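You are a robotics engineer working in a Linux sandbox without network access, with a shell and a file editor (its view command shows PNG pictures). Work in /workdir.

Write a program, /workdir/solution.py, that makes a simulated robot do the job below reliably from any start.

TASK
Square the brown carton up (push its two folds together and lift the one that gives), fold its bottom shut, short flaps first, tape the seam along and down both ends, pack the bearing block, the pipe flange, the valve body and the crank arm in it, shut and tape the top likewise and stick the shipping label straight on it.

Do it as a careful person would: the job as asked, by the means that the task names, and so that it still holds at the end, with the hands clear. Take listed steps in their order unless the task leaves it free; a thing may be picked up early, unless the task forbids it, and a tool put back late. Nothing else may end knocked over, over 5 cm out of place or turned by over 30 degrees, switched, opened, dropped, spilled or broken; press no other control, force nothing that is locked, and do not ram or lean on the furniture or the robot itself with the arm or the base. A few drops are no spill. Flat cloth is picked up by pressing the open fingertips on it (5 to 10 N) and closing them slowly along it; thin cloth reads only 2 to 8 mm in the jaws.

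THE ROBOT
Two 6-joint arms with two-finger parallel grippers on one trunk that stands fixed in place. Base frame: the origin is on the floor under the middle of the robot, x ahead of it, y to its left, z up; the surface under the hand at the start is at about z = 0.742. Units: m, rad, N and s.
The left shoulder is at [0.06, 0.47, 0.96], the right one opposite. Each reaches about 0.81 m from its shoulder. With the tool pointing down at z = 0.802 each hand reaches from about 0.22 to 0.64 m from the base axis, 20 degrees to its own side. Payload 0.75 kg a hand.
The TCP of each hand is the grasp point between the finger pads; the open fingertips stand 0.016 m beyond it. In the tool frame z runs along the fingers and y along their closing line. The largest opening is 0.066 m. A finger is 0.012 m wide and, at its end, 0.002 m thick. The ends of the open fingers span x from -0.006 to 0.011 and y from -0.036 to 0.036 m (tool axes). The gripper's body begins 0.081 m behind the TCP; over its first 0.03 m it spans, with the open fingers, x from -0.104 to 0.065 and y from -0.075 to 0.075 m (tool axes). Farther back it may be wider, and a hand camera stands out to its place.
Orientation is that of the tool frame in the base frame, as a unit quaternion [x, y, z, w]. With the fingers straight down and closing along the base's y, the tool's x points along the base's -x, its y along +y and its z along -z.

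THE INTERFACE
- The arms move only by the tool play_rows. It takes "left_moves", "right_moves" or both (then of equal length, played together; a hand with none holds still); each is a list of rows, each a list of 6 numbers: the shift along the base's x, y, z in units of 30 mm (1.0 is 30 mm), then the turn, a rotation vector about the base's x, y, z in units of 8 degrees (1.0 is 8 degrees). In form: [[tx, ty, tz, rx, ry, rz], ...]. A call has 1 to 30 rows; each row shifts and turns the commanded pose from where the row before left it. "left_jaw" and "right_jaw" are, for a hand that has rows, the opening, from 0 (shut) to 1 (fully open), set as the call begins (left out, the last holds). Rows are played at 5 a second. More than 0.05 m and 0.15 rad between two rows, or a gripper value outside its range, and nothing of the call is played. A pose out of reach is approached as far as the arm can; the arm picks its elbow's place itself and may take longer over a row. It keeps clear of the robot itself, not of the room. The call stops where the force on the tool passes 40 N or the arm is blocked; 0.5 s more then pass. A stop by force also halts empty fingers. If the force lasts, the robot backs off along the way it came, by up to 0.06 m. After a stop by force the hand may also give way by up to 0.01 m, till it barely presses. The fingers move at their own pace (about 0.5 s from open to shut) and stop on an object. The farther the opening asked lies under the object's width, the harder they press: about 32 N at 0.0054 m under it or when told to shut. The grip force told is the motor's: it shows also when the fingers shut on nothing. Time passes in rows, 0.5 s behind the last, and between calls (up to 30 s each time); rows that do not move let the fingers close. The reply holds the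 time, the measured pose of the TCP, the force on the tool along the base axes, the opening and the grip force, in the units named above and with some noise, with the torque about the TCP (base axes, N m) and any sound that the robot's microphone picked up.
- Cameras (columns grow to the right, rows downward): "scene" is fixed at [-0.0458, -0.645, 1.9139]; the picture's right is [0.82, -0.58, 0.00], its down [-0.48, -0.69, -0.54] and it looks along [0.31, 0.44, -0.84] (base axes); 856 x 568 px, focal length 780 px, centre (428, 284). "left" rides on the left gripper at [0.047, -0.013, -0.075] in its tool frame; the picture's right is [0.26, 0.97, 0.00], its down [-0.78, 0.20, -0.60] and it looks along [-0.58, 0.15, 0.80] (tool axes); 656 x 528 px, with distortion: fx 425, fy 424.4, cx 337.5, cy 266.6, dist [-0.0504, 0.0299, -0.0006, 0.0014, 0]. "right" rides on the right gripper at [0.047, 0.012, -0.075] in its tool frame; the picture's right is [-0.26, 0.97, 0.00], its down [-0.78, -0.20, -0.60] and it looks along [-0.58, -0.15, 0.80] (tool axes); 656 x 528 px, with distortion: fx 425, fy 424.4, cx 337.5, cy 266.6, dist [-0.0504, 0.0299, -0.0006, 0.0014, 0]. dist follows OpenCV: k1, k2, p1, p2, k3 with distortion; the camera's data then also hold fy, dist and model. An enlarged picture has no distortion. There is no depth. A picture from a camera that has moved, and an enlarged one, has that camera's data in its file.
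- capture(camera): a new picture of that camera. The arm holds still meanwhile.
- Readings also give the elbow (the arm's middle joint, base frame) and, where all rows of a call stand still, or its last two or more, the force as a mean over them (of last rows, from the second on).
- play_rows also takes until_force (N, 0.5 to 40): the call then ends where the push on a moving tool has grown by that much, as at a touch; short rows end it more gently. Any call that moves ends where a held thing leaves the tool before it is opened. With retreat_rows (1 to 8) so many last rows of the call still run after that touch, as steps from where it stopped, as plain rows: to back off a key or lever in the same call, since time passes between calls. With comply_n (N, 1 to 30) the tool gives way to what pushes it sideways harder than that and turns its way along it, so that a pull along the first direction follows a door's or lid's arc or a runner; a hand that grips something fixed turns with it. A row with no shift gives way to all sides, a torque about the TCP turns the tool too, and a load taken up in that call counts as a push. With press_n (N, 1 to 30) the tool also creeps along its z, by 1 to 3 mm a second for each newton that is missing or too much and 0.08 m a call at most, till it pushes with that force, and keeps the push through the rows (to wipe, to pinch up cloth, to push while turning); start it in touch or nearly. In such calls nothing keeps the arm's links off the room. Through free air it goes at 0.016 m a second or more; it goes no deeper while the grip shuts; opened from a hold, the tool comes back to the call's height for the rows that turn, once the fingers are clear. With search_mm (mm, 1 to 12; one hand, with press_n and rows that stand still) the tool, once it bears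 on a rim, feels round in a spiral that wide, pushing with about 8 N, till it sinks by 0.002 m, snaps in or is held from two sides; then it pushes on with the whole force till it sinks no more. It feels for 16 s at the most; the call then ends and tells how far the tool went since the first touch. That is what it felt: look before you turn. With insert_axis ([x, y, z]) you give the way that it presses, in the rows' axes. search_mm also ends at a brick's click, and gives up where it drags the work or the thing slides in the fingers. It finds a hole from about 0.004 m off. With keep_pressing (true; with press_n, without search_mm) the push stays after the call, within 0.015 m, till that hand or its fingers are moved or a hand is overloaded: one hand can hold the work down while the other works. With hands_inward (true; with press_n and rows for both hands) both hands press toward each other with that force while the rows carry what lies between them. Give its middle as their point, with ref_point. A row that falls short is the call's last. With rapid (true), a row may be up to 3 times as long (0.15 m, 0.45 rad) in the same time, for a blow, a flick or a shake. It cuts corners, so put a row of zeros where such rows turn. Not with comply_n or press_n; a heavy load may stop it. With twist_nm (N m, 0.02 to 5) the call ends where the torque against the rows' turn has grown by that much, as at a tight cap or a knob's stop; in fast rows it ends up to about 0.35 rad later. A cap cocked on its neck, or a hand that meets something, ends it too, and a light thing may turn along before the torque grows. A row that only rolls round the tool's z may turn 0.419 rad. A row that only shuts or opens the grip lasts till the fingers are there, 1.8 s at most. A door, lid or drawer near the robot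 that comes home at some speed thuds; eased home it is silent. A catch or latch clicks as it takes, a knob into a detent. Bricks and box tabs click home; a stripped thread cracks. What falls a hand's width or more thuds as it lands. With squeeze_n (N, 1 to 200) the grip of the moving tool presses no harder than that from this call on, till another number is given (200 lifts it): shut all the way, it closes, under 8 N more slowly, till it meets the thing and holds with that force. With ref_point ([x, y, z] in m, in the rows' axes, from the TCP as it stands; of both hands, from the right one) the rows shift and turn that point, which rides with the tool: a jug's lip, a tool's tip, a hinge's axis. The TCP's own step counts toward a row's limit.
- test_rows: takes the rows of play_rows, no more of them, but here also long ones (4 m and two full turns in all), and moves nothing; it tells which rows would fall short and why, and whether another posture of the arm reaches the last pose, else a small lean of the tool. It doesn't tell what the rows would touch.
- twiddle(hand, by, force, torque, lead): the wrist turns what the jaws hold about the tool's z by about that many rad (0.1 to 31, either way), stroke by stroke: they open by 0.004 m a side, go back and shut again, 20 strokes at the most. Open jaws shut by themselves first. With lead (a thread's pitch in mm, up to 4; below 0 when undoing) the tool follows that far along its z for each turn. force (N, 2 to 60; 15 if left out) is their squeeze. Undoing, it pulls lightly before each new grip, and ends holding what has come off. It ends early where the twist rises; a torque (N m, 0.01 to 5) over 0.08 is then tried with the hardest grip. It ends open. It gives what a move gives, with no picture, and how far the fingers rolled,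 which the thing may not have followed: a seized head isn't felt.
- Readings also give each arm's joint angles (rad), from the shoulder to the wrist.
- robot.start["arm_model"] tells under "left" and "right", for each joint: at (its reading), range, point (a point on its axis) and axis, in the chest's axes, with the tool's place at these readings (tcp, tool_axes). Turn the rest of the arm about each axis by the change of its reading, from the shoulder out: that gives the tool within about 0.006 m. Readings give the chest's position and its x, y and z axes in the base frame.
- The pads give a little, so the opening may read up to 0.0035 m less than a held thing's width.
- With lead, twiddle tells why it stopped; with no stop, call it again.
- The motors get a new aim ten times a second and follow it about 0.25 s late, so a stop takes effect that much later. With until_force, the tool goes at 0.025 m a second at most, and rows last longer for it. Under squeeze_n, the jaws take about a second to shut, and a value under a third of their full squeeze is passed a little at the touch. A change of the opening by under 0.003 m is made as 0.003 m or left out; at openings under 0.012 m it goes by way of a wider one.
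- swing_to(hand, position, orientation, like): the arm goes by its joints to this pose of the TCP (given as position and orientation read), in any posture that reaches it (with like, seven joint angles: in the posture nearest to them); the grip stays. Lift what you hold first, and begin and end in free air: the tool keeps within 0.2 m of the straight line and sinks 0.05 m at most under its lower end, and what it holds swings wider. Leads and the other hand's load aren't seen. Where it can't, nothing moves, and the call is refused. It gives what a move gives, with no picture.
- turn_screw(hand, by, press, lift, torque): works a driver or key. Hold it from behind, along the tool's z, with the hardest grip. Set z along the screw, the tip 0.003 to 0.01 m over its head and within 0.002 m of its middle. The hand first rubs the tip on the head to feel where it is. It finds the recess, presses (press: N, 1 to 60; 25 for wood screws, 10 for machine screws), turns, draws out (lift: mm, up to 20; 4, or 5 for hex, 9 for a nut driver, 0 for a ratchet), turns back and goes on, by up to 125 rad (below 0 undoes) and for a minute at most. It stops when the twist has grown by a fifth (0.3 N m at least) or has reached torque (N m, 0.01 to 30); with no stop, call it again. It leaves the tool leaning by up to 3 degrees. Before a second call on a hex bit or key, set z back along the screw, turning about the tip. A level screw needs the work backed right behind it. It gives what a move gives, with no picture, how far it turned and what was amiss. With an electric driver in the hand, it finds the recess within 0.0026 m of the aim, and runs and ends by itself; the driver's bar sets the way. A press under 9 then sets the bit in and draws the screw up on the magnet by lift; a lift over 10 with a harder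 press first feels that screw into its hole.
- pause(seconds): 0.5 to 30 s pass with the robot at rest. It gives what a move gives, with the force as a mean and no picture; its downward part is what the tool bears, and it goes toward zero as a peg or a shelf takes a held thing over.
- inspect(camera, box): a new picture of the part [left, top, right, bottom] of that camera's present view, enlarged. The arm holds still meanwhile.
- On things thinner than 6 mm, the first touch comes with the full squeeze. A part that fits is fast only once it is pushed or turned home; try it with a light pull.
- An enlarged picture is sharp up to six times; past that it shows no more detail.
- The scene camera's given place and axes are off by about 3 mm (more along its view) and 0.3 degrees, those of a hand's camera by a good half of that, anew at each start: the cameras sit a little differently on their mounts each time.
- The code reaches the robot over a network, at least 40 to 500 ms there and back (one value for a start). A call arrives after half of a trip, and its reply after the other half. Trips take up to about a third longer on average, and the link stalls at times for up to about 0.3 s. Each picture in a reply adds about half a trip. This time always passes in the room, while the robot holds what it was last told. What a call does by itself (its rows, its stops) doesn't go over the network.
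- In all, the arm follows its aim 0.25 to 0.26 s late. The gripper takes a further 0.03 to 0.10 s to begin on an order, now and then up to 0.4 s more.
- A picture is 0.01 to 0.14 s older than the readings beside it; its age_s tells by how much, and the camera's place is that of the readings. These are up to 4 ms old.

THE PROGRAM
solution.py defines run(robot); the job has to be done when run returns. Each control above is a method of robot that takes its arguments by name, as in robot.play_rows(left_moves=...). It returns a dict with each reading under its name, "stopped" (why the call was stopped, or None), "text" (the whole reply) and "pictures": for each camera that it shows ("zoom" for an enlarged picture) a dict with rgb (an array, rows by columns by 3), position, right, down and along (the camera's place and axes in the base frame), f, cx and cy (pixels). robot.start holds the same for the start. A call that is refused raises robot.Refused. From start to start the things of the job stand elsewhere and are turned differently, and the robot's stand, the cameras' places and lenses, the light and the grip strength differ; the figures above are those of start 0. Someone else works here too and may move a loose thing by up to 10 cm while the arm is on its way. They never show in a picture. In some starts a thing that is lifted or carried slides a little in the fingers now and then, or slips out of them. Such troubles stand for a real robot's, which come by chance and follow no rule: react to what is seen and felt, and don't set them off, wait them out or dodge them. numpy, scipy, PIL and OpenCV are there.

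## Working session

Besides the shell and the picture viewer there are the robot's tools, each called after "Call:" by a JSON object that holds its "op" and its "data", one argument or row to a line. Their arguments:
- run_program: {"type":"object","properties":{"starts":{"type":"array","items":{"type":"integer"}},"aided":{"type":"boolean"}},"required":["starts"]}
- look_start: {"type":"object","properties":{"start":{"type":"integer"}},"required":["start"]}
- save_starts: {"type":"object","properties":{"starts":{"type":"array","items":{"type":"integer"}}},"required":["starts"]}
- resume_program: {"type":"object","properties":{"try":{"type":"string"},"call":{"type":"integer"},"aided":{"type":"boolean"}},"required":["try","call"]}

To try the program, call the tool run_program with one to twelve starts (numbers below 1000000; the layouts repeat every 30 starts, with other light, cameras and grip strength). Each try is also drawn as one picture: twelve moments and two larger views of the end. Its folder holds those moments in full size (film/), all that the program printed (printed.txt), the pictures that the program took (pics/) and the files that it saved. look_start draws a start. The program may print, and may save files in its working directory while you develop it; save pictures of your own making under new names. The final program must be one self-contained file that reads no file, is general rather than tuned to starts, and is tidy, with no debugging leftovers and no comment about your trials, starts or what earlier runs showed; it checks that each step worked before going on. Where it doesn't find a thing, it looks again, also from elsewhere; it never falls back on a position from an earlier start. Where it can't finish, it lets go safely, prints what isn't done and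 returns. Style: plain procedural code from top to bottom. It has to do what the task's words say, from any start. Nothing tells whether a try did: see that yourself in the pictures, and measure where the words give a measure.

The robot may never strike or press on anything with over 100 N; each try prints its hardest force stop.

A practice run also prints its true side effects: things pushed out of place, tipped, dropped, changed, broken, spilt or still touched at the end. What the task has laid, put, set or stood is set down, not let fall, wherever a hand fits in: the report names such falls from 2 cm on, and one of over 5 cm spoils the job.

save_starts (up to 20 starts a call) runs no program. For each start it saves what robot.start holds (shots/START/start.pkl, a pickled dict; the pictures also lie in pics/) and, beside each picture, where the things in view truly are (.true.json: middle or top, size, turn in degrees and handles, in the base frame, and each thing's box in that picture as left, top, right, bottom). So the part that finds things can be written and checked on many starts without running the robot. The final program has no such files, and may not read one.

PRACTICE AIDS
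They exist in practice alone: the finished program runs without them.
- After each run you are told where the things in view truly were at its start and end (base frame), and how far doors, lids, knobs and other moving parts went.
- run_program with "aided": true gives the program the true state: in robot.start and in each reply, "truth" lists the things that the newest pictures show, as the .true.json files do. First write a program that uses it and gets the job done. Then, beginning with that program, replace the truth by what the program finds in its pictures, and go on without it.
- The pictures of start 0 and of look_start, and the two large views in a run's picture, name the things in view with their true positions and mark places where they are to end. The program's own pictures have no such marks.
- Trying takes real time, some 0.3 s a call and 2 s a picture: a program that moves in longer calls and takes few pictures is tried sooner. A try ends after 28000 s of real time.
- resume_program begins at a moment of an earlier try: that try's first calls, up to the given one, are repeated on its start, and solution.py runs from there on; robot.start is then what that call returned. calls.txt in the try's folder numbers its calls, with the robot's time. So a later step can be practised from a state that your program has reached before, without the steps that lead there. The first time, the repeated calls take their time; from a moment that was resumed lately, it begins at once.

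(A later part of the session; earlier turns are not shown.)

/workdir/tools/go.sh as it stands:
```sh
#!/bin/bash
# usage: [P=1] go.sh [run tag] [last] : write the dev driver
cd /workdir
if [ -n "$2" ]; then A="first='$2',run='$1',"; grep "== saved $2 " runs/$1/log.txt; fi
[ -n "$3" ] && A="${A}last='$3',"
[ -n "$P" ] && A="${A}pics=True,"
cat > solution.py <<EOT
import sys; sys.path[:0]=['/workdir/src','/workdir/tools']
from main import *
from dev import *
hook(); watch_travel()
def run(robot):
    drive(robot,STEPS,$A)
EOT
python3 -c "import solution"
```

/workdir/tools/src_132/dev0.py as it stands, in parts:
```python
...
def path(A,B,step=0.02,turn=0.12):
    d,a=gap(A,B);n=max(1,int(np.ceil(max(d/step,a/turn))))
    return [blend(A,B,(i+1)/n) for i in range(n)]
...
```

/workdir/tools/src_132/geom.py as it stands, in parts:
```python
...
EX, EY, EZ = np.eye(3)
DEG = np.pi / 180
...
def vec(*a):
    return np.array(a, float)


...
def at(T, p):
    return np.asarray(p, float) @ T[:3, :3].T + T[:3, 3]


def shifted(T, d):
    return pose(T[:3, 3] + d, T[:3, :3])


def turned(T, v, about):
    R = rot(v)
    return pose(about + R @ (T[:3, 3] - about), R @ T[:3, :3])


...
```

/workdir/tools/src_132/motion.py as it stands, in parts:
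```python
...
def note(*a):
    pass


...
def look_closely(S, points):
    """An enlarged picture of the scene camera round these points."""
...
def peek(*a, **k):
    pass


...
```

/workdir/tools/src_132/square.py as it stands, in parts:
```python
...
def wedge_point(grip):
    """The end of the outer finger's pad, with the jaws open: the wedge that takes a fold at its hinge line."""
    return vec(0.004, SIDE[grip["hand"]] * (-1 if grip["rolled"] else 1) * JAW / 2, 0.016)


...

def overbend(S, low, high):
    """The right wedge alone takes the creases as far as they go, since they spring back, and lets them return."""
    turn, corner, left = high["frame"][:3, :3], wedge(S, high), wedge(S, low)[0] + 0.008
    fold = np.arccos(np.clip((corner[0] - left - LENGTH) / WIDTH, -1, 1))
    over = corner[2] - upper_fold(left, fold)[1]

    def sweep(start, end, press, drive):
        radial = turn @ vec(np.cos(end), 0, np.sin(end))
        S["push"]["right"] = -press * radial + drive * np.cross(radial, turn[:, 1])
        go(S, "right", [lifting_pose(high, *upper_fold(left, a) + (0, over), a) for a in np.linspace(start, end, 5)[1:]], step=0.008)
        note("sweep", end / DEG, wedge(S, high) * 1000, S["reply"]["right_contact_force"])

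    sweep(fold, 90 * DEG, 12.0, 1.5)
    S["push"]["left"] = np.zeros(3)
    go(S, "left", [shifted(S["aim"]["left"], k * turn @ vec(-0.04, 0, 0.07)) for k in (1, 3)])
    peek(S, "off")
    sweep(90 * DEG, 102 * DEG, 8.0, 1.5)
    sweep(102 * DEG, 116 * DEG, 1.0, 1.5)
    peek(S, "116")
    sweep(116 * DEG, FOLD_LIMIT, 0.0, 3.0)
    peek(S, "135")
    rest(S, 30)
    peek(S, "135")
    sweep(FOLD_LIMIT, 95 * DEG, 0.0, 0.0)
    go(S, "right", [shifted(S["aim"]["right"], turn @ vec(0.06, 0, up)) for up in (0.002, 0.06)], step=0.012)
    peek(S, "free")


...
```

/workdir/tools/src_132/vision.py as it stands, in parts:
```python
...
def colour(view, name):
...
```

View /tmp/a.png

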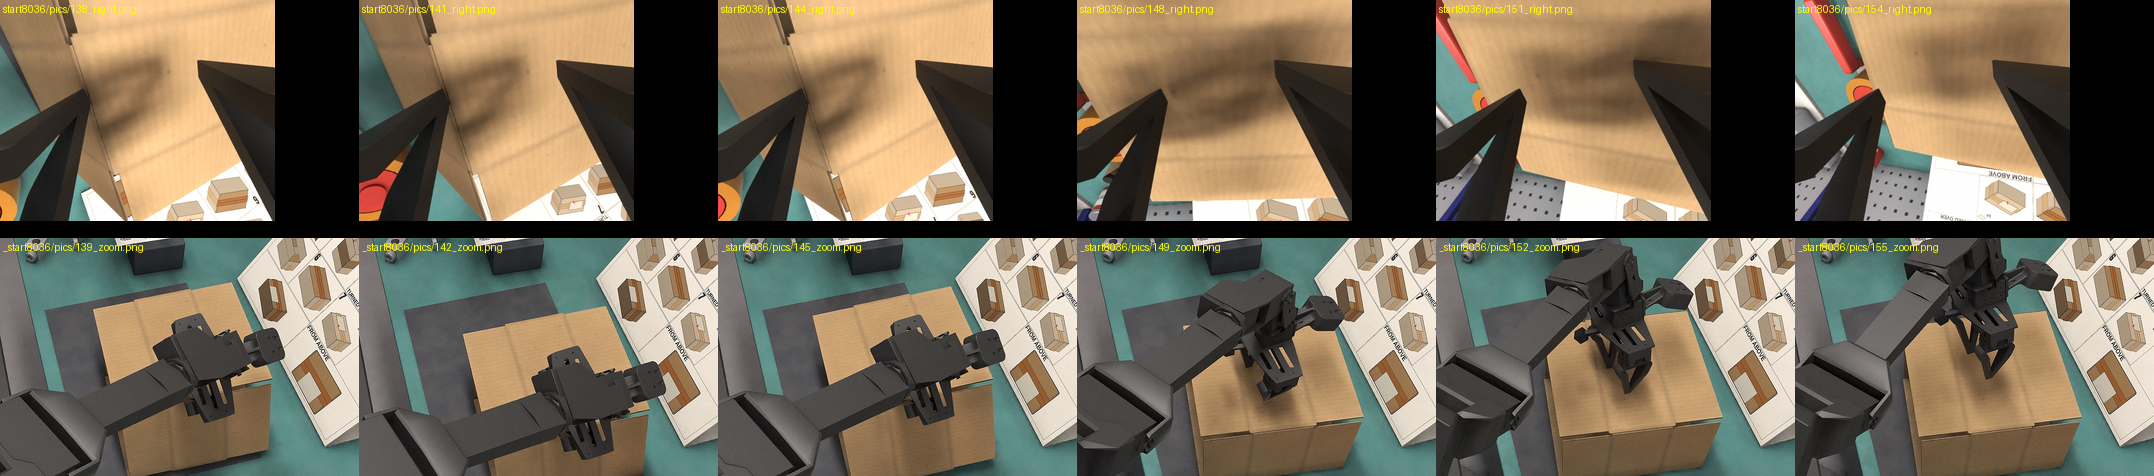

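```bash
cd /workdir && sed -n 14,106p src/vision.py; sed -n 1,73p src/carton.py; sed -n 118,175p src/carton.py; grep -n "def attempt" -A16 src/motion.py; grep -n "def carton_in_place" -A22 src/*.py
```

```text
def block(low, high):
    return np.asarray(low, float) + BOX_CORNERS * (np.asarray(high, float) - low)


def tints(S, camera, soft):
    """The logarithms of red and of blue over green, without the camera's colour cast, which the bench shows."""
    log = np.log(soft + 6)
    red, blue = log[..., 0] - log[..., 1], log[..., 2] - log[..., 1]
    bench = (red < -0.2) & (np.abs(blue) < 0.2) & (np.abs(soft[..., 1] - 155) < 85)
    if bench.sum() > 8000:
        S["cast"][camera] = vec(np.median(red[bench]), np.median(blue[bench])) - BENCH_TINT
    red, blue = (tint - float(cast) * ramp(soft.min(2), 245, 215) for tint, cast in zip((red, blue), S["cast"][camera]))
    # Where red or green is overexposed, what is left of blue has to tell brown from white.
    blue *= 1 + 0.5 * ramp(soft[..., 1], 243, 251)
    return red + ramp(soft[..., 0], 243, 251) * np.maximum(-0.72 * blue - red, 0), blue


def make_view(S, camera, picture, reply):
    """A picture without distortion, with its camera's true pose and a mask of what the robot hides."""
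    rgb = picture["rgb"]
    f, cx, cy = float(picture["f"]), float(picture["cx"]), float(picture["cy"])
    if "dist" in picture:
        K = np.array([[f, 0, cx], [0, picture["fy"], cy], [0, 0, 1]])
        rgb = cv2.undistort(rgb, K, np.asarray(picture["dist"], float), None,
                            np.array([[f, 0, cx], [0, f, cy], [0, 0, 1]]))
    u, _, vt = np.linalg.svd(np.column_stack([picture["right"], picture["down"], picture["along"]]))
    soft = cv2.GaussianBlur(rgb.astype(np.float32), (0, 0), 0.7)
    view = {"camera": camera, "rgb": rgb, "soft": soft, "f": f, "c": vec(cx, cy), "read": pose(picture["position"], u @ vt),
            "jitter": np.repeat([0.001, 0.004], 3)}
    view["red"], view["blue"] = tints(S, camera, soft)
    if camera == "scene":
        view["jitter"] = np.repeat([0.0005, 0.0008], 3) if S["scene known"] else ERRORS_SPREAD[:6]
    else:
        view["joints"] = read_joints(reply, camera)
    view["T"] = camera_pose(view, S["errors"])[0]
    hidden = np.zeros(rgb.shape[:2], np.uint8)
    for hand in HANDS:
        k = ERRORS_AT[hand]
        solids = robot_solids(hand, read_joints(reply, hand) + S["errors"][k:k + 6], reply[hand + "_grip_width"])
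        for solid in solids[:2] if hand == camera else solids:
            paint(hidden, view, solid)
    view["hidden"] = cv2.dilate(hidden, np.ones((9, 9), np.uint8))
    return view


def read_joints(reply, hand):
    return np.delete(np.array(reply[hand + "_joint angles"], float), 2)


def project(view, points, T=None):
    T = view["T"] if T is None else T
    q = (np.asarray(points, float) - T[:3, 3]) @ T[:3, :3]
    return q[..., :2] / np.maximum(q[..., 2:], 0.005) * view["f"] + view["c"]


def paint(mask, view, points, T=None, value=1):
    """Fill the outline of a convex solid, cut off just in front of the camera."""
    T = view["T"] if T is None else T
    depth = (points - T[:3, 3]) @ T[:3, 2] - 0.012
    if depth.max() <= 0:
        return
    if depth.min() < 0:
        a, b, da, db = points[depth > 0], points[depth <= 0], depth[depth > 0], depth[depth <= 0]
        share = (da[:, None] / (da[:, None] - db[None]))[..., None]
        points = np.vstack([a, (a[:, None] + share * (b[None] - a[:, None])).reshape(-1, 3)])
    uv = np.clip(project(view, points, T), -30000, 30000)
    cv2.fillConvexPoly(mask, cv2.convexHull(np.round(uv * 8).astype(np.int32)), value, cv2.LINE_8, 3)


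def sample(image, uv):
    uv = np.asarray(uv, np.float32)
    flat = uv.reshape(-1, 1, 2)
    parts = [cv2.remap(image, flat[i:i + 30000], None, cv2.INTER_LINEAR, borderMode=cv2.BORDER_REPLICATE)
             for i in range(0, len(flat), 30000)]
    return np.concatenate(parts).reshape(uv.shape[:-1] + image.shape[2:])


def ramp(x, low, high):
    return np.clip((x - low) / (high - low), 0, 1).astype(np.float32)


def colour(view, name):
    if name not in view:
        r, b = view["red"], view["blue"]
        if name == "card":
            view[name] = ramp(r - b, 0.18, 0.42) * ramp(r, 0.0, 0.1)
        elif name == "not bench":
            view[name] = ramp(r, -0.32, -0.12)
        elif name == "pale":
            view[name] = np.log(view["soft"].min(2) + 6)
    return view[name]


from survey import *

# ---------------------------------------------------------------- finding the carton in any stance

FLAP_KEYS = [(wall, end) for end in (-1, 1) for wall in WALLS]
UPPER_FLAPS = FLAP_KEYS[:4]
SHUT = np.pi / 2
CARTON_SPACE = block((-0.17, -0.2, -0.1), (0.17, 0.2, 0.14))


def carton_state(stance, x, y, yaw, fold=np.pi / 2, flaps=None):
    return {"stance": stance, "place": vec(x, y, yaw), "fold": fold, "flaps": dict(flaps or {})}


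def middle_frame(box):
    """Frame in the middle between the walls, with the axes of the carton's own."""
    x, y, yaw = box["place"]
    pitch, z = {"lying": (0.0, BOARD + WIDTH / 2 * np.sin(box["fold"])), "bottom up": (-np.pi / 2, HALF_LONG + FLAP),
               "upright": (-np.pi / 2, HALF_LONG + BOARD / 2)}[box["stance"]]
    return pose((x, y, MAT_Z + z), rz(yaw - np.pi / 2) @ rot(EX * pitch))


def front_frame(box):
    return middle_frame(box) @ pose(-WIDTH / 2 * vec(np.cos(box["fold"]), 0, np.sin(box["fold"])))


def box_solids(box):
    return carton_solids(front_frame(box), box["fold"], box["flaps"])


def surface_points(solids, count=5):
    """Points spread through a set of blocks."""
    share = np.random.default_rng(0).uniform(0.04, 0.96, (len(solids), count * count, 3))
    return (solids[:, :1] + np.einsum("kni,kij->knj", share, solids[:, [4, 2, 1]] - solids[:, :1])).reshape(-1, 3)


def best_place(views, name, points, centre, shifts, turns):
    """The shift and turn about the centre that put the most of the points on the colour in all views, and that share."""
    best = (-1.0, None, None)
    for turn in turns:
        moved = ((points - centre) @ rz(turn).T + centre)[None] + shifts[:, None]
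        total = 0.0
        for view in views:
            known = np.where(view["hidden"] > 0, np.float32(0.6), colour(view, name))
            total = total + sample(cv2.copyMakeBorder(known, 1, 1, 1, 1, cv2.BORDER_CONSTANT, value=0.5), project(view, moved) + 1).mean(1)
        total = total / len(views) - 0.05 * np.linalg.norm(shifts, axis=1) - 0.01 * abs(turn)
        best = max(best, (total.max(), shifts[np.argmax(total)], turn), key=lambda b: b[0])
    return best[1], best[2], best[0]


def searched(box, views):
    """The carton moved to where the views show its colour."""
    shift, turn, _ = best_place(views, "card", surface_points(box_solids(box), 3), middle_frame(box)[:3, 3], shift_grid(0.13, 0.013), np.arange(-40, 41, 8) * DEG)
    return box | {"place": box["place"] + (*shift[:2], turn)}


def fit_carton(S, box, views, loose=(), fold_spread=0.1):
    """Fit the carton's place, its walls' angle and its loose flaps. Returns it and the share of its outline that agrees."""
    def state(x):
        return carton_state(box["stance"], *x[:4], box["flaps"] | dict(zip(loose, x[4:])))

    start = np.concatenate([box["place"], [box["fold"]], [box["flaps"].get(key, 0.0) for key in loose]])
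    sigma = np.concatenate([vec(0.03, 0.03, 0.15, fold_spread), np.full(len(loose), 0.3)])
    x, _, counts = fit_outlines(S, lambda x: [("card", box_solids(state(x)))], start, sigma, views, (30, 20, 12, 8, 5, 4), 8)
    return state(x), counts[:, 1].sum() / max(counts[:, 0].sum(), 60)


def lookout(hand, target, swing=0.0, distance=0.40):
    """A pose on the hand's own side from which its camera sees the target."""
    bearing = np.arctan2(*(target - shoulder(hand))[1::-1]) + swing
    return viewing_pose(hand, target, distance, leaning(15 * DEG, bearing, bearing + np.pi / 2))




def plan_standing(box, goal):
    """The hand that takes the carton best, and its way."""
    ways = [(hand, standing_poses(box, goal | {"place": goal["place"] - (0, 0, back)}, along, rolled))
            for hand in HANDS for back in (0, np.pi) for along in (0, -0.05, 0.05) for rolled in (False, True)]
    return max(ways, key=lambda way: min(0.7, ease(*way)[0]))


def stand_on_end(S, box, goal):
    """Take the lying carton by its roof and stand it up with its near end on top."""
    hand, poses = plan_standing(box, goal)
    note("stand", hand, ease(hand, poses)[0])
    travel(S, **{hand: poses, other_hand(hand): parked(other_hand(hand))}, floor=0.96, jaws={hand: 0.05})
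    go(S, hand, poses[1])
    settle(S, hand)
    go(S, hand, poses[2:4], step=0.015, turn=0.08)
    settle(S, hand, within=0.003)
    peek(S, "in")
    set_jaw(S, hand, 0.0, 5)
    note("width", width(S, hand))
    S["taken"][hand] = (poses[3], BOARD)
    go(S, hand, poses[4], step=0.012)
    go(S, hand, poses[5:-2], step=0.02, turn=0.1)
    go(S, hand, shifted(poses[-2], 0.012 * EZ), step=0.012)
    settle(S, hand)
    feel(S, hand, -EZ, 0.024, behind=0.002)
    peek(S, "down")
    release(S, hand, 0.035)
    go(S, hand, shifted(S["aim"][hand], 0.115 * EZ), step=0.02)


# ---------------------------------------------------------------- turning the carton over between two hands

SIDE_GRIP = vec(0, 0.014, 0)


def bearing_of(v):
    return np.arctan2(v[1], v[0])


def flipping_frames(box, goal, sense):
    """Frames on the line between the hands, as the carton goes up, over and down, with the share of the turn."""
    start, end = middle_frame(box) @ pose(SIDE_GRIP), middle_frame(goal) @ pose(-SIDE_GRIP)
    corners = block((-LENGTH / 2, -HALF_LONG - BOARD, 0), (LENGTH / 2 + BOARD, HALF_LONG + FLAP, 0)) - SIDE_GRIP
    frames = []
    for s in np.linspace(0, 1, 15):
        R = rz(s * (goal["place"][2] - box["place"][2])) @ start[:3, :3] @ rz(sense * s * np.pi)
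        p = start[:3, 3] + s * (end[:3, 3] - start[:3, 3])
        frames.append((pose((p[0], p[1], MAT_Z + 0.022 - (corners @ R[2]).min()), R), s))
    return [(start, 0.0)] + frames + [(pose(end[:3, 3], frames[-1][0][:3, :3]), 1.0)]


def inward_of(hand, T):
    return -SIDE[hand] * T[:3, 2]


def side_poses(hand, frames, tilt, aside, closing, turning):
447:def attempt(S, action, *args, **options):
448-    """Do something with the hands; where it goes wrong, they back off. Returns whether it ran to its end."""
449-    for then in (lambda S: action(S, *args, **options), back_off, back_off, back_off):
450-        try:
451-            then(S)
452-            return then is not back_off
453-        except Trouble as trouble:
454-            print(trouble)
455-            note("!! trouble", trouble)
456-    raise Trouble("the hands can't get clear")
457-
458-
459-def peek(*a, **k):
460-    pass
461-
462-
463-def show_fit(*a, **k):
src/parts.py:125:def carton_in_place(S, hand):
src/parts.py-126-    """Whether the hand over the carton and the scene camera show it where it was."""
src/parts.py-127-    box = S["box"]
src/parts.py-128-    rest(S)
src/parts.py-129-    views = [look(S, hand), look_closely(S, middle_frame(box)[:3, 3] + CARTON_SPACE)]
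src/parts.py-130-    seen, share = fit_carton(S, box, views, UPPER_FLAPS)
src/parts.py-131-    note("in place", (seen["place"] - box["place"]) * (1000, 1000, 1 / DEG), share)
src/parts.py-132-    return share > 0.4 and np.all(np.abs(seen["place"] - box["place"]) < (0.012, 0.012, 7 * DEG))
src/parts.py-133-
src/parts.py-134-
src/parts.py-135-def put_part(S, name, T, wary):
src/parts.py-136-    """Lower the held part into the carton till it stands, and let go."""
src/parts.py-137-    hand, size = SHAPES[name]["hand"], HOLDS[name][1]
src/parts.py-138-    above = eased(hand, shifted(T, 0.205 * EZ))
src/parts.py-139-    go(S, hand, eased(hand, shifted(S["aim"][hand], 0.06 * EZ)))
src/parts.py-140-    travel(S, **{hand: above}, floor=0.97)
src/parts.py-141-    settle(S, hand, within=0.004, tries=1)
src/parts.py-142-    if wary and not carton_in_place(S, hand):
src/parts.py-143-        raise Trouble("the carton isn't seen at its place")
src/parts.py-144-    for height, step in ((0.11, 0.025), (0.045, 0.02), (0.010, 0.012)):
src/parts.py-145-        go(S, hand, shifted(T, height * EZ), step=step)
src/parts.py-146-        settle(S, hand, tries=2)
src/parts.py-147-    for _ in range(3):
```

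```bash
cd /workdir && python3 - <<'EOF'
import re
p='src/square.py'; s=open(p).read()
old='''    go(S, "right", [shifted(S["aim"]["right"], turn @ vec(0.06, 0, up)) for up in (0.002, 0.06)], step=0.012)
    peek(S, "free")
'''
new='''    leave_crease(S, high)
    peek(S, "free")
'''
assert old in s
s=s.replace(old,new)
old='''def overbend(S, low, high):'''
new='''def card_moved(before, after):
    """The share of the card that shows in only one of two views from the same place."""
    seen = (before["hidden"] == 0) & (after["hidden"] == 0)
    first, second = (colour(view, "card")[seen] > 0.5 for view in (before, after))
    return (first ^ second).sum() / max((first | second).sum(), 1)


def leave_crease(S, high):
    """Draw the wedge away. If the carton comes along, put it back and lever the wedge out over the other finger."""
    turn, start, point = high["frame"][:3, :3], S["aim"]["right"], wedge_point(high)
    space = at(start, point) - turn @ vec(LENGTH / 2, 0, WIDTH / 2) + CARTON_SPACE
    before = look_closely(S, space)
    go(S, "right", shifted(start, turn @ vec(0.06, 0, 0.002)), step=0.012)
    moved = card_moved(before, look_closely(S, space))
    note("card moved", moved)
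    if moved > 0.17:
        back = shifted(start, turn @ vec(-0.03, 0, 0))
        upright = turned(back, -turn[:, 1] * np.arccos(-back[2, 2]), at(back, point))
        levered = shifted(turned(upright, -turn[:, 1] * 16 * DEG, at(upright, point * vec(1, -1, 1))), -0.004 * EZ)
        go(S, "right", [back, upright, levered], step=0.012, turn=0.05)
        peek(S, "levered")
    go(S, "right", shifted(S["aim"]["right"], 0.058 * EZ), step=0.012)


def overbend(S, low, high):'''
s=s.replace(old,new)
open(p,'w').write(s)
EOF
grep -n "def turned" -A4 src/geom.py; grep -n "^def lying" -A4 src/*.py; tools/go.sh "" "" up; cat solution.py
```

```text
53:def turned(T, v, about):
54-    R = rot(v)
55-    return pose(about + R @ (T[:3, 3] - about), R @ T[:3, :3])
56-
57-
src/gun.py:30:def lying_gun(S):
src/gun.py-31-    return shifted(S["things"]["tape gun"], -GUN_NOSE[2] * EZ)
src/gun.py-32-
src/gun.py-33-
src/gun.py-34-def within_wrist(G, about, more=0.0):
--
src/square.py:210:def lying_box(x, fold, shift=0.0):
src/square.py-211-    """The lying carton whose front wall has this place, shifted along its length."""
src/square.py-212-    return carton_state("lying", *at(lying(*x), (shift + WIDTH / 2 * np.cos(fold), 0, 0))[:2], x[2], fold)
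src/square.py-213-
src/square.py-214-
--
src/survey.py:10:def lying(x, y, yaw):
src/survey.py-11-    """The carton on its front wall; at yaw 0 its top flaps point away from the robot."""
src/survey.py-12-    return pose((x, y, MAT_Z + BOARD), rz(yaw - np.pi / 2))
src/survey.py-13-
src/survey.py-14-
import sys; sys.path[:0]=['/workdir/src','/workdir/tools']
from main import *
from dev import *
hook(); watch_travel()
def run(robot):
    drive(robot,STEPS,last='up',)
```

Call:
{"op": "run_program", "data": {
  "starts": [8036,8010,8019,8025,8032,8014],
  "aided": true
}}

```text
start 8036: the program ran to its end; ended at 303 s after 142 calls; force stops 0; side effects: none; picture: runs/134_start8036/film.png
truly, at the start (base frame, m): brown carton middle [0.427, -0.051, 0.744], turned -75.0 degrees; bearing block middle [0.389, 0.364, 0.754], turned 95.0 degrees; brown carton inside top [0.384, -0.063, 0.82], turned -75.0 degrees; pipe flange middle [0.344, -0.329, 0.756], turned -77.0 degrees; valve body middle [0.291, 0.335, 0.757], turned 54.0 degrees; crank arm middle [0.331, -0.485, 0.752], turned 72.0 degrees; shipping label middle [0.508, 0.27, 0.815], turned -92.0 degrees; brown carton back bottom flap middle [0.379, -0.219, 0.753], turned to 0.0 degrees (shut 90.0, open 0.0); brown carton back wall middle [0.465, -0.196, 0.753], turned to 178.0 degrees (shut 90.0, open 0.0); brown carton front bottom flap middle [0.341, -0.074, 0.744], turned to 0.0 degrees (shut 90.0, open 0.0); brown carton left bottom flap middle [0.336, -0.039, 0.75], turned to 0.0 degrees (shut 90.0, open 0.0); brown carton back top flap middle [0.551, -0.173, 0.753], turned to 0.0 degrees (shut 90.0, open 0.0); brown carton left wall middle [0.418, -0.017, 0.75], turned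 to 2.0 degrees (shut 90.0, open 0.0); brown carton front top flap middle [0.513, -0.028, 0.744], turned to 0.0 degrees (shut 90.0, open 0.0); label feeder middle [0.534, 0.269, 0.777], turned -92.0 degrees; brown carton left top flap middle [0.5, 0.005, 0.75], turned to 0.0 degrees (shut 90.0, open 0.0)
truly, at the end (base frame, m): brown carton middle [0.4, 0.009, 0.868], turned 152.0 degrees; bearing block middle [0.389, 0.364, 0.754], turned 95.0 degrees; brown carton inside top [0.364, -0.059, 0.913], turned 152.0 degrees; pipe flange middle [0.344, -0.329, 0.756], turned -77.0 degrees; valve body middle [0.291, 0.335, 0.757], turned 54.0 degrees; crank arm middle [0.331, -0.485, 0.752], turned 72.0 degrees; shipping label middle [0.508, 0.27, 0.815], turned -92.0 degrees; brown carton right bottom flap middle [0.264, -0.005, 0.953], turned to -0.0 degrees (shut 90.0, open 0.0); brown carton back bottom flap middle [0.326, -0.126, 0.957], turned to -0.3 degrees (shut 90.0, open 0.0); brown carton front bottom flap middle [0.4, 0.009, 0.957], turned to 0.1 degrees (shut 90.0, open 0.0); brown carton right wall middle [0.264, -0.005, 0.868], turned to 89.3 degrees (shut 90.0, open 0.0); brown carton back wall middle [0.326, -0.126, 0.868], turned to 90.7 degrees (shut 90.0, open 0.0); brown carton left bottom flap middle [0.461, -0.111, 0.953], turned to -0.0 degrees (shut 90.0, open 0.0); brown carton left wall middle [0.461, -0.111, 0.868], turned to 89.3 degrees (shut 90.0, open 0.0); brown carton right top flap middle [0.264, -0.005, 0.784], turned to -0.0 degrees (shut 90.0, open 0.0); brown carton back top flap middle [0.326, -0.126, 0.78], turned to -0.0 degrees (shut 90.0, open 0.0)
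truly, parts that move: brown carton back bottom flap turns from 90 (shut) to 0 (open) degrees: 0 at the start, -0.3 to 0.5 on the way, -0.3 at the end; brown carton back wall turns from 90 (shut) to 0 (open) degrees: 178 at the start, 45 to 178 on the way, 90.7 at the end; brown carton front bottom flap turns from 90 (shut) to 0 (open) degrees: 0 at the start, 0 to 0.1 on the way, 0.1 at the end; brown carton left bottom flap turns from 90 (shut) to 0 (open) degrees: 0 at the start, 0 to 0 on the way, -0 at the end; brown carton back top flap turns from 90 (shut) to 0 (open) degrees: 0 at the start, 0 to 0 on the way, -0 at the end; brown carton left wall turns from 90 (shut) to 0 (open) degrees: 2 at the start, 2 to 135 on the way, 89.3 at the end; brown carton front top flap turns from 90 (shut) to 0 (open) degrees: 0 at the start, 0 to 0.1 on the way, 0.1 at the end; brown carton left top flap turns from 90 (shut) to 0 (open) degrees: 0 at the start, 0 to 0 on the way, -0 at the end

start 8010: the program ran to its end; ended at 277 s after 125 calls; force stops 0; side effects: none; picture: runs/134_start8010/film.png
truly, at the start (base frame, m): brown carton middle [0.445, 0.017, 0.744], turned -87.0 degrees; bearing block middle [0.39, 0.24, 0.754], turned 95.0 degrees; brown carton inside top [0.401, 0.015, 0.82], turned -87.0 degrees; pipe flange middle [0.354, -0.331, 0.756], turned -84.0 degrees; valve body middle [0.444, 0.35, 0.757], turned -10.0 degrees; crank arm middle [0.36, -0.424, 0.752], turned 10.0 degrees; shipping label middle [0.546, 0.272, 0.815], turned -98.0 degrees; label feeder middle [0.572, 0.268, 0.777], turned -98.0 degrees; brown carton left wall middle [0.444, 0.052, 0.75], turned to 2.0 degrees (shut 90.0, open 0.0); brown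 carton left bottom flap middle [0.359, 0.048, 0.75], turned to 0.0 degrees (shut 90.0, open 0.0); brown carton back bottom flap middle [0.364, -0.137, 0.753], turned to 0.0 degrees (shut 90.0, open 0.0); brown carton left top flap middle [0.528, 0.057, 0.75], turned to 0.0 degrees (shut 90.0, open 0.0); brown carton front bottom flap middle [0.357, 0.013, 0.744], turned to 0.0 degrees (shut 90.0, open 0.0); brown carton back wall middle [0.453, -0.132, 0.753], turned to 178.0 degrees (shut 90.0, open 0.0); brown carton front top flap middle [0.534, 0.022, 0.744], turned to 0.0 degrees (shut 90.0, open 0.0); brown carton back top flap middle [0.542, -0.128, 0.753], turned to 0.0 degrees (shut 90.0, open 0.0)
truly, at the end (base frame, m): brown carton middle [0.453, 0.0, 0.868], turned 151.0 degrees; bearing block middle [0.39, 0.24, 0.754], turned 95.0 degrees; brown carton inside top [0.416, -0.068, 0.913], turned 151.0 degrees; valve body middle [0.444, 0.35, 0.757], turned -10.0 degrees; crank arm middle [0.36, -0.424, 0.752], turned 10.0 degrees; shipping label middle [0.546, 0.272, 0.815], turned -98.0 degrees; brown carton right bottom flap middle [0.313, -0.01, 0.953], turned to 0.0 degrees (shut 90.0, open 0.0); brown carton back bottom flap middle [0.369, -0.129, 0.957], turned to 0.1 degrees (shut 90.0, open 0.0); brown carton front bottom flap middle [0.453, 0.0, 0.957], turned to 0.1 degrees (shut 90.0, open 0.0); brown carton right wall middle [0.313, -0.01, 0.868], turned to 85.3 degrees (shut 90.0, open 0.0); brown carton back wall middle [0.369, -0.129, 0.868], turned to 94.7 degrees (shut 90.0, open 0.0); brown carton left bottom flap middle [0.509, -0.119, 0.953], turned to -0.0 degrees (shut 90.0, open 0.0); brown carton right top flap middle [0.313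, -0.01, 0.784], turned to 0.0 degrees (shut 90.0, open 0.0); brown carton left wall middle [0.509, -0.119, 0.868], turned to 85.3 degrees (shut 90.0, open 0.0); brown carton back top flap middle [0.369, -0.129, 0.78], turned to -0.0 degrees (shut 90.0, open 0.0); brown carton front top flap middle [0.453, -0.001, 0.78], turned to 0.4 degrees (shut 90.0, open 0.0)
truly, parts that move: brown carton left wall turns from 90 (shut) to 0 (open) degrees: 2 at the start, 2 to 135 on the way, 85.3 at the end; brown carton left bottom flap turns from 90 (shut) to 0 (open) degrees: 0 at the start, 0 to 0 on the way, -0 at the end; brown carton back bottom flap turns from 90 (shut) to 0 (open) degrees: 0 at the start, 0 to 0.3 on the way, 0.1 at the end; brown carton left top flap turns from 90 (shut) to 0 (open) degrees: 0 at the start, 0 to 0 on the way, -0 at the end; brown carton front bottom flap turns from 90 (shut) to 0 (open) degrees: 0 at the start, 0 to 0.2 on the way, 0.1 at the end; brown carton back wall turns from 90 (shut) to 0 (open) degrees: 178 at the start, 45 to 178 on the way, 94.7 at the end; brown carton front top flap turns from 90 (shut) to 0 (open) degrees: 0 at the start, 0 to 0.4 on the way, 0.4 at the end; brown carton back top flap turns from 90 (shut) to 0 (open) degrees: 0 at the start, 0 to 0 on the way, -0 at the end

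start 8019: the program ran to its end; ended at 272 s after 145 calls; force stops 0; side effects: none; picture: runs/134_start8019/film.png
truly, at the start (base frame, m): brown carton middle [0.405, 0.058, 0.744], turned -66.0 degrees; bearing block middle [0.249, 0.287, 0.754], turned -5.0 degrees; brown carton inside top [0.365, 0.04, 0.82], turned -66.0 degrees; pipe flange middle [0.269, -0.305, 0.756], turned -87.0 degrees; valve body middle [0.26, 0.481, 0.757], turned -19.0 degrees; crank arm middle [0.251, -0.424, 0.752], turned 101.0 degrees; shipping label middle [0.399, 0.354, 0.815], turned -61.0 degrees; label feeder middle [0.422, 0.367, 0.777], turned -61.0 degrees; brown carton back bottom flap middle [0.385, -0.115, 0.753], turned to 0.0 degrees (shut 90.0, open 0.0); brown carton right bottom flap middle [0.403, -0.146, 0.746], turned to -0.0 degrees (shut 90.0, open 0.0); brown carton back wall middle [0.467, -0.079, 0.753], turned to 178.0 degrees (shut 90.0, open 0.0); brown carton left top flap middle [0.469, 0.124, 0.75], turned to 0.0 degrees (shut 90.0, open 0.0); brown carton front bottom flap middle [0.324, 0.022, 0.744], turned to 0.0 degrees (shut 90.0, open 0.0); brown carton left bottom flap middle [0.314, 0.055, 0.75], turned to 0.0 degrees (shut 90.0, open 0.0); brown carton front top flap middle [0.487, 0.094, 0.744], turned to 0.0 degrees (shut 90.0, open 0.0); brown carton left wall middle [0.391, 0.09, 0.75], turned to 2.0 degrees (shut 90.0, open 0.0)
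truly, at the end (base frame, m): brown carton middle [0.397, 0.016, 0.868], turned 151.0 degrees; bearing block middle [0.249, 0.287, 0.754], turned -5.0 degrees; brown carton inside top [0.36, -0.051, 0.913], turned 151.0 degrees; pipe flange middle [0.269, -0.305, 0.756], turned -87.0 degrees; valve body middle [0.26, 0.481, 0.757], turned -19.0 degrees; crank arm middle [0.251, -0.424, 0.752], turned 101.0 degrees; shipping label middle [0.399, 0.354, 0.815], turned -61.0 degrees; brown carton right bottom flap middle [0.262, 0.002, 0.953], turned to 0.0 degrees (shut 90.0, open 0.0); brown carton back bottom flap middle [0.323, -0.119, 0.957], turned to 0.2 degrees (shut 90.0, open 0.0); brown carton front bottom flap middle [0.397, 0.016, 0.957], turned to 0.2 degrees (shut 90.0, open 0.0); brown carton right wall middle [0.262, 0.002, 0.868], turned to 90.0 degrees (shut 90.0, open 0.0); brown carton back wall middle [0.323, -0.119, 0.868], turned to 90.0 degrees (shut 90.0, open 0.0); brown carton left bottom flap middle [0.458, -0.105, 0.953], turned to -0.0 degrees (shut 90.0, open 0.0); brown carton right top flap middle [0.262, 0.002, 0.784], turned to 0.0 degrees (shut 90.0, open 0.0); brown carton left wall middle [0.458, -0.105, 0.868], turned to 90.0 degrees (shut 90.0, open 0.0); brown carton back top flap middle [0.323, -0.119, 0.78], turned to -0.4 degrees (shut 90.0, open 0.0)
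truly, parts that move: brown carton back bottom flap turns from 90 (shut) to 0 (open) degrees: 0 at the start, 0 to 0.2 on the way, 0.2 at the end; brown carton right bottom flap turns from 90 (shut) to 0 (open) degrees: -0 at the start, -0 to -0 on the way, 0 at the end; brown carton back wall turns from 90 (shut) to 0 (open) degrees: 178 at the start, 45 to 178 on the way, 90 at the end; brown carton left top flap turns from 90 (shut) to 0 (open) degrees: 0 at the start, 0 to 0 on the way, -0 at the end; brown carton front bottom flap turns from 90 (shut) to 0 (open) degrees: 0 at the start, 0 to 0.2 on the way, 0.2 at the end; brown carton left bottom flap turns from 90 (shut) to 0 (open) degrees: 0 at the start, 0 to 0 on the way, -0 at the end; brown carton front top flap turns from 90 (shut) to 0 (open) degrees: 0 at the start, 0 to 0.1 on the way, 0.1 at the end; brown carton left wall turns from 90 (shut) to 0 (open) degrees: 2 at the start, 2 to 135 on the way, 90 at the end

start 8025: the program ran to its end; ended at 357 s after 174 calls; force stops 0; side effects: none; picture: runs/134_start8025/film.png
truly, at the start (base frame, m): brown carton middle [0.404, -0.089, 0.744], turned -55.0 degrees; bearing block middle [0.323, 0.258, 0.754], turned 107.0 degrees; pipe flange middle [0.304, -0.331, 0.756], turned 169.0 degrees; valve body middle [0.486, 0.381, 0.757], turned 149.0 degrees; crank arm middle [0.332, -0.436, 0.752], turned 93.0 degrees; shipping label middle [0.405, 0.26, 0.815], turned -92.0 degrees; brown carton back bottom flap middle [0.418, -0.262, 0.753], turned to 0.0 degrees (shut 90.0, open 0.0); brown carton back wall middle [0.49, -0.211, 0.753], turned to 178.0 degrees (shut 90.0, open 0.0); red tape gun middle [0.532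, -0.377, 0.769], turned 13.0 degrees; brown carton front bottom flap middle [0.331, -0.14, 0.744], turned to 0.0 degrees (shut 90.0, open 0.0); label feeder middle [0.431, 0.259, 0.777], turned -92.0 degrees; brown carton back top flap middle [0.563, -0.16, 0.753], turned to 0.0 degrees (shut 90.0, open 0.0); brown carton left bottom flap middle [0.314, -0.109, 0.75], turned to 0.0 degrees (shut 90.0, open 0.0); brown carton left wall middle [0.383, -0.06, 0.75], turned to 2.0 degrees (shut 90.0, open 0.0); brown carton left top flap middle [0.453, -0.011, 0.75], turned to 0.0 degrees (shut 90.0, open 0.0); brown carton front top flap middle [0.476, -0.037, 0.744], turned to 0.0 degrees (shut 90.0, open 0.0)
truly, at the end (base frame, m): brown carton middle [0.401, 0.009, 0.868], turned 152.0 degrees; bearing block middle [0.323, 0.258, 0.754], turned 107.0 degrees; brown carton inside top [0.365, -0.059, 0.913], turned 152.0 degrees; valve body middle [0.486, 0.381, 0.757], turned 149.0 degrees; crank arm middle [0.332, -0.436, 0.752], turned 93.0 degrees; shipping label middle [0.405, 0.26, 0.815], turned -92.0 degrees; brown carton right bottom flap middle [0.263, -0.004, 0.953], turned to -0.0 degrees (shut 90.0, open 0.0); brown carton back bottom flap middle [0.322, -0.122, 0.957], turned to 0.6 degrees (shut 90.0, open 0.0); brown carton front bottom flap middle [0.401, 0.009, 0.957], turned to 0.7 degrees (shut 90.0, open 0.0); brown carton right wall middle [0.263, -0.004, 0.868], turned to 87.1 degrees (shut 90.0, open 0.0); brown carton back wall middle [0.322, -0.123, 0.868], turned to 92.9 degrees (shut 90.0, open 0.0); brown carton left bottom flap middle [0.46, -0.11, 0.953], turned to 0.0 degrees (shut 90.0, open 0.0); brown carton left wall middle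 [0.46, -0.11, 0.868], turned to 87.1 degrees (shut 90.0, open 0.0); brown carton right top flap middle [0.263, -0.004, 0.784], turned to -0.0 degrees (shut 90.0, open 0.0); brown carton back top flap middle [0.322, -0.123, 0.78], turned to -0.0 degrees (shut 90.0, open 0.0); brown carton front top flap middle [0.401, 0.009, 0.78], turned to 0.2 degrees (shut 90.0, open 0.0)
truly, parts that move: brown carton back bottom flap turns from 90 (shut) to 0 (open) degrees: 0 at the start, 0 to 0.7 on the way, 0.6 at the end; brown carton back wall turns from 90 (shut) to 0 (open) degrees: 178 at the start, 45 to 178 on the way, 92.9 at the end; brown carton front bottom flap turns from 90 (shut) to 0 (open) degrees: 0 at the start, 0 to 0.7 on the way, 0.7 at the end; brown carton back top flap turns from 90 (shut) to 0 (open) degrees: 0 at the start, 0 to 0 on the way, -0 at the end; brown carton left bottom flap turns from 90 (shut) to 0 (open) degrees: 0 at the start, 0 to 0 on the way, 0 at the end; brown carton left wall turns from 90 (shut) to 0 (open) degrees: 2 at the start, 2 to 135 on the way, 87.1 at the end; brown carton left top flap turns from 90 (shut) to 0 (open) degrees: 0 at the start, 0 to 0 on the way, 0 at the end; brown carton front top flap turns from 90 (shut) to 0 (open) degrees: 0 at the start, 0 to 0.2 on the way, 0.2 at the end

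start 8032: the program ran to its end; ended at 250 s after 125 calls; force stops 0; side effects: none; picture: runs/134_start8032/film.png
truly, at the start (base frame, m): brown carton middle [0.415, 0.032, 0.744], turned -88.0 degrees; bearing block middle [0.253, 0.259, 0.754], turned -123.0 degrees; brown carton inside top [0.37, 0.031, 0.82], turned -88.0 degrees; pipe flange middle [0.241, -0.305, 0.756], turned -159.0 degrees; valve body middle [0.29, 0.429, 0.757], turned 100.0 degrees; crank arm middle [0.232, -0.454, 0.752], turned 74.0 degrees; shipping label middle [0.4, 0.31, 0.815], turned -90.0 degrees; brown carton back bottom flap middle [0.33, -0.12, 0.753], turned to 0.0 degrees (shut 90.0, open 0.0); brown carton back wall middle [0.419, -0.118, 0.753], turned to 178.0 degrees (shut 90.0, open 0.0); brown carton front bottom flap middle [0.326, 0.03, 0.744], turned to 0.0 degrees (shut 90.0, open 0.0); label feeder middle [0.426, 0.31, 0.777], turned -90.0 degrees; brown carton left bottom flap middle [0.329, 0.065, 0.75], turned to 0.0 degrees (shut 90.0, open 0.0); brown carton back top flap middle [0.508, -0.115, 0.753], turned to 0.0 degrees (shut 90.0, open 0.0); brown carton left wall middle [0.414, 0.067, 0.75], turned to 2.0 degrees (shut 90.0, open 0.0); brown carton front top flap middle [0.504, 0.035, 0.744], turned to 0.0 degrees (shut 90.0, open 0.0); brown carton left top flap middle [0.499, 0.07, 0.75], turned to 0.0 degrees (shut 90.0, open 0.0)
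truly, at the end (base frame, m): brown carton middle [0.387, 0.007, 0.868], turned 153.0 degrees; brown carton inside top [0.352, -0.061, 0.913], turned 153.0 degrees; pipe flange middle [0.241, -0.305, 0.756], turned -159.0 degrees; valve body middle [0.29, 0.429, 0.757], turned 100.0 degrees; crank arm middle [0.232, -0.454, 0.752], turned 74.0 degrees; shipping label middle [0.4, 0.31, 0.815], turned -90.0 degrees; brown carton right bottom flap middle [0.25, -0.008, 0.953], turned to 0.0 degrees (shut 90.0, open 0.0); brown carton back bottom flap middle [0.311, -0.126, 0.957], turned to 0.0 degrees (shut 90.0, open 0.0); brown carton front bottom flap middle [0.387, 0.007, 0.957], turned to 0.1 degrees (shut 90.0, open 0.0); brown carton right wall middle [0.25, -0.008, 0.868], turned to 87.6 degrees (shut 90.0, open 0.0); brown carton back wall middle [0.311, -0.126, 0.868], turned to 92.4 degrees (shut 90.0, open 0.0); brown carton left bottom flap middle [0.449, -0.111, 0.953], turned to -0.0 degrees (shut 90.0, open 0.0); brown carton left wall middle [0.449, -0.111, 0.868], turned to 87.6 degrees (shut 90.0, open 0.0); brown carton right top flap middle [0.25, -0.008, 0.784], turned to 0.0 degrees (shut 90.0, open 0.0); brown carton back top flap middle [0.311, -0.126, 0.78], turned to 0.0 degrees (shut 90.0, open 0.0); brown carton front top flap middle [0.387, 0.007, 0.78], turned to 0.2 degrees (shut 90.0, open 0.0)
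truly, parts that move: brown carton back bottom flap turns from 90 (shut) to 0 (open) degrees: 0 at the start, 0 to 0.3 on the way, 0 at the end; brown carton back wall turns from 90 (shut) to 0 (open) degrees: 178 at the start, 45 to 178 on the way, 92.4 at the end; brown carton front bottom flap turns from 90 (shut) to 0 (open) degrees: 0 at the start, 0 to 0.1 on the way, 0.1 at the end; brown carton left bottom flap turns from 90 (shut) to 0 (open) degrees: 0 at the start, 0 to 0 on the way, -0 at the end; brown carton back top flap turns from 90 (shut) to 0 (open) degrees: 0 at the start, 0 to 0 on the way, 0 at the end; brown carton left wall turns from 90 (shut) to 0 (open) degrees: 2 at the start, 2 to 135 on the way, 87.6 at the end; brown carton front top flap turns from 90 (shut) to 0 (open) degrees: 0 at the start, 0 to 0.2 on the way, 0.2 at the end; brown carton left top flap turns from 90 (shut) to 0 (open) degrees: 0 at the start, 0 to 0 on the way, -0 at the end

start 8014: the program ran to its end; ended at 279 s after 130 calls; force stops 0; side effects: none; picture: runs/134_start8014/film.png
truly, at the start (base frame, m): brown carton middle [0.369, 0.056, 0.744], turned -82.0 degrees; bearing block middle [0.286, 0.263, 0.754], turned 142.0 degrees; brown carton inside top [0.325, 0.051, 0.82], turned -82.0 degrees; pipe flange middle [0.251, -0.331, 0.756], turned -84.0 degrees; valve body middle [0.288, 0.428, 0.757], turned 72.0 degrees; crank arm middle [0.245, -0.459, 0.752], turned 70.0 degrees; shipping label middle [0.469, 0.303, 0.815], turned -69.0 degrees; brown carton left wall middle [0.365, 0.091, 0.75], turned to 2.0 degrees (shut 90.0, open 0.0); brown carton left top flap middle [0.449, 0.103, 0.75], turned to 0.0 degrees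 (shut 90.0, open 0.0); label feeder middle [0.493, 0.312, 0.777], turned -69.0 degrees; brown carton left bottom flap middle [0.28, 0.08, 0.75], turned to 0.0 degrees (shut 90.0, open 0.0); brown carton front top flap middle [0.457, 0.068, 0.744], turned to 0.0 degrees (shut 90.0, open 0.0); brown carton front bottom flap middle [0.281, 0.045, 0.744], turned to 0.0 degrees (shut 90.0, open 0.0); brown carton back bottom flap middle [0.301, -0.104, 0.753], turned to 0.0 degrees (shut 90.0, open 0.0); brown carton back wall middle [0.389, -0.092, 0.753], turned to 178.0 degrees (shut 90.0, open 0.0); brown carton back top flap middle [0.477, -0.08, 0.753], turned to 0.0 degrees (shut 90.0, open 0.0)
truly, at the end (base frame, m): brown carton middle [0.399, 0.002, 0.868], turned 151.0 degrees; bearing block middle [0.286, 0.263, 0.754], turned 142.0 degrees; brown carton inside top [0.362, -0.065, 0.913], turned 151.0 degrees; valve body middle [0.288, 0.428, 0.757], turned 72.0 degrees; shipping label middle [0.469, 0.303, 0.815], turned -69.0 degrees; brown carton right bottom flap middle [0.257, -0.007, 0.953], turned to 0.0 degrees (shut 90.0, open 0.0); brown carton back bottom flap middle [0.312, -0.124, 0.957], turned to 0.5 degrees (shut 90.0, open 0.0); brown carton front bottom flap middle [0.399, 0.002, 0.957], turned to 0.1 degrees (shut 90.0, open 0.0); brown carton right wall middle [0.257, -0.007, 0.868], turned to 84.1 degrees (shut 90.0, open 0.0); brown carton back wall middle [0.312, -0.125, 0.868], turned to 95.9 degrees (shut 90.0, open 0.0); brown carton left bottom flap middle [0.453, -0.115, 0.953], turned to -0.0 degrees (shut 90.0, open 0.0); brown carton right top flap middle [0.257, -0.007, 0.784], turned to 0.0 degrees (shut 90.0, open 0.0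); brown carton left wall middle [0.453, -0.115, 0.868], turned to 84.1 degrees (shut 90.0, open 0.0); brown carton back top flap middle [0.312, -0.125, 0.78], turned to -0.4 degrees (shut 90.0, open 0.0); brown carton front top flap middle [0.399, 0.002, 0.78], turned to 0.4 degrees (shut 90.0, open 0.0); brown carton left top flap middle [0.453, -0.115, 0.784], turned to -0.0 degrees (shut 90.0, open 0.0)
truly, parts that move: brown carton left wall turns from 90 (shut) to 0 (open) degrees: 2 at the start, 2 to 135 on the way, 84.1 at the end; brown carton left top flap turns from 90 (shut) to 0 (open) degrees: 0 at the start, 0 to 0 on the way, -0 at the end; brown carton left bottom flap turns from 90 (shut) to 0 (open) degrees: 0 at the start, 0 to 0 on the way, -0 at the end; brown carton front top flap turns from 90 (shut) to 0 (open) degrees: 0 at the start, 0 to 0.4 on the way, 0.4 at the end; brown carton front bottom flap turns from 90 (shut) to 0 (open) degrees: 0 at the start, 0 to 0.1 on the way, 0.1 at the end; brown carton back bottom flap turns from 90 (shut) to 0 (open) degrees: 0 at the start, 0 to 1 on the way, 0.5 at the end; brown carton back wall turns from 90 (shut) to 0 (open) degrees: 178 at the start, 45 to 178 on the way, 95.9 at the end; brown carton back top flap turns from 90 (shut) to 0 (open) degrees: 0 at the start, -0.5 to 0 on the way, -0.4 at the end
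```

```bash
cd /workdir; grep -H -A2 "card moved" runs/134_*/log.txt | cut -c1-170; python3 - <<'EOF'
import cv2,numpy as np
def m(f):
    s=cv2.GaussianBlur(cv2.imread(f)[...,::-1].astype('f4'),(0,0),0.7); l=np.log(s+6); r,b=l[...,0]-l[...,1],l[...,2]-l[...,1]
    card=(np.clip((r-b-.18)/.24,0,1)*np.clip(r/.1,0,1))>.5
    return card
import json,sys
sys.path[:0]=['src']
a,b=(m('runs/133_start8036/pics/%s_zoom.png'%k) for k in('139','142'))
print((a^b).sum()/(a|b).sum())
EOF
grep -n "def begin" -A22 src/motion.py; ls runs/134_start8036/*.pkl
```

```text
runs/134_start8010/log.txt:card moved 0.0031
runs/134_start8010/log.txt-free [0.452, -0.073, 0.744] -87.0 0 lw=85
runs/134_start8010/log.txt-shares [0.81, 0.19, 0.13, 0.21, 0.8]
--
runs/134_start8014/log.txt:card moved 0.0896
runs/134_start8014/log.txt-free [0.382, -0.033, 0.744] -83.0 0 lw=84
runs/134_start8014/log.txt-shares [0.84, 0.23, 0.18, 0.33, 0.84]
--
runs/134_start8019/log.txt:card moved 0.0118
runs/134_start8019/log.txt-free [0.402, -0.048, 0.744] -95.0 0 lw=92
runs/134_start8019/log.txt-shares [0.86, 0.25, 0.19, 0.25, 0.61]
--
runs/134_start8025/log.txt:card moved 0.0073
runs/134_start8025/log.txt-free [0.465, -0.114, 0.744] -85.0 0 lw=87
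runs/134_start8025/log.txt-shares [0.86, 0.21, 0.16, 0.41, 0.86]
--
runs/134_start8032/log.txt:card moved 0.0464
runs/134_start8032/log.txt-free [0.418, -0.063, 0.744] -90.0 0 lw=88
runs/134_start8032/log.txt-shares [0.87, 0.24, 0.2, 0.21, 0.61]
--
runs/134_start8036/log.txt:card moved 0.2028
runs/134_start8036/log.txt-levered [0.465, -0.096, 0.744] -86.0 0 lw=104
runs/134_start8036/log.txt-free [0.465, -0.096, 0.744] -86.0 0 lw=93
0.6624796322867774
26:def begin(robot):
27-    S = {"robot": robot, "reply": robot.start,
28-         "errors": np.zeros(len(ERRORS_SPREAD)), "errors cov": np.diag(ERRORS_SPREAD ** 2),
29-         "order": {}, "aim": {}, "joints": {}, "heading": {}, "push": {}, "pushing": {}, "bias": {},
30-         "point": {hand: TIP for hand in HANDS}, "load": {hand: (TIP, 0.0) for hand in HANDS},
31-         "cast": {camera: np.zeros(2) for camera in (*HANDS, "scene")}, "things": {}, "solids": {}, "packed": [], "taken": {}, "grip": None}
32-    for hand in HANDS:
33-        resume_from_here(S, hand)
34-    return S
35-
36-
37-def read_pose(S, hand):
38-    reply = S["reply"]
39-    return pose(reply[hand + "_position"], Rotation.from_quat(reply[hand + "_orientation"]).as_matrix())
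40-
41-
42-def offsets(S, hand):
43-    return S["errors"][ERRORS_AT[hand]:ERRORS_AT[hand] + 6]
44-
45-
46-def tool(S, hand):
47-    """Where the tool truly is."""
48-    q = read_joints(S["reply"], hand)
runs/134_start8036/state_seen.pkl
runs/134_start8036/state_square.pkl
runs/134_start8036/state_up.pkl
```

```bash
cd /workdir && grep -B6 -A4 "card moved" runs/134_start8036/log.txt | cut -c1-150; P=runs/134_start8036/pics; Z=$(ls $P/*_zoom.png | sed -n 4,6p); echo $Z; python3 tools/mont.py /tmp/a.png 3 0.5 $Z; sed -i 's/if moved > 0.17:/if moved > -0.13:/' src/square.py; tools/go.sh "" "" square
```

```text
sweep 116.0 [149.3124, -30.1613, 139.6763] [-5.7, -4.4, 3.0]
116 [0.464, -0.106, 0.744] -87.0 0 lw=117
sweep 135.0 [106.7332, -30.725, 112.4673] [-4.3, -5.2, 5.6]
135 [0.464, -0.102, 0.744] -86.0 0 lw=135
135 [0.464, -0.1, 0.744] -86.0 0 lw=135
sweep 95.0 [205.0183, -28.9205, 154.4002] [8.6, 5.0, 0.0]
card moved 0.2028
levered [0.465, -0.096, 0.744] -86.0 0 lw=104
free [0.465, -0.096, 0.744] -86.0 0 lw=93
shares [0.88, 0.2, 0.33, 0.28, 0.6]
carton is lying [0.4702, -0.0938] [4.3, 93.2] 0.88
runs/134_start8036/pics/139_zoom.png runs/134_start8036/pics/141_zoom.png runs/134_start8036/pics/151_zoom.png
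```

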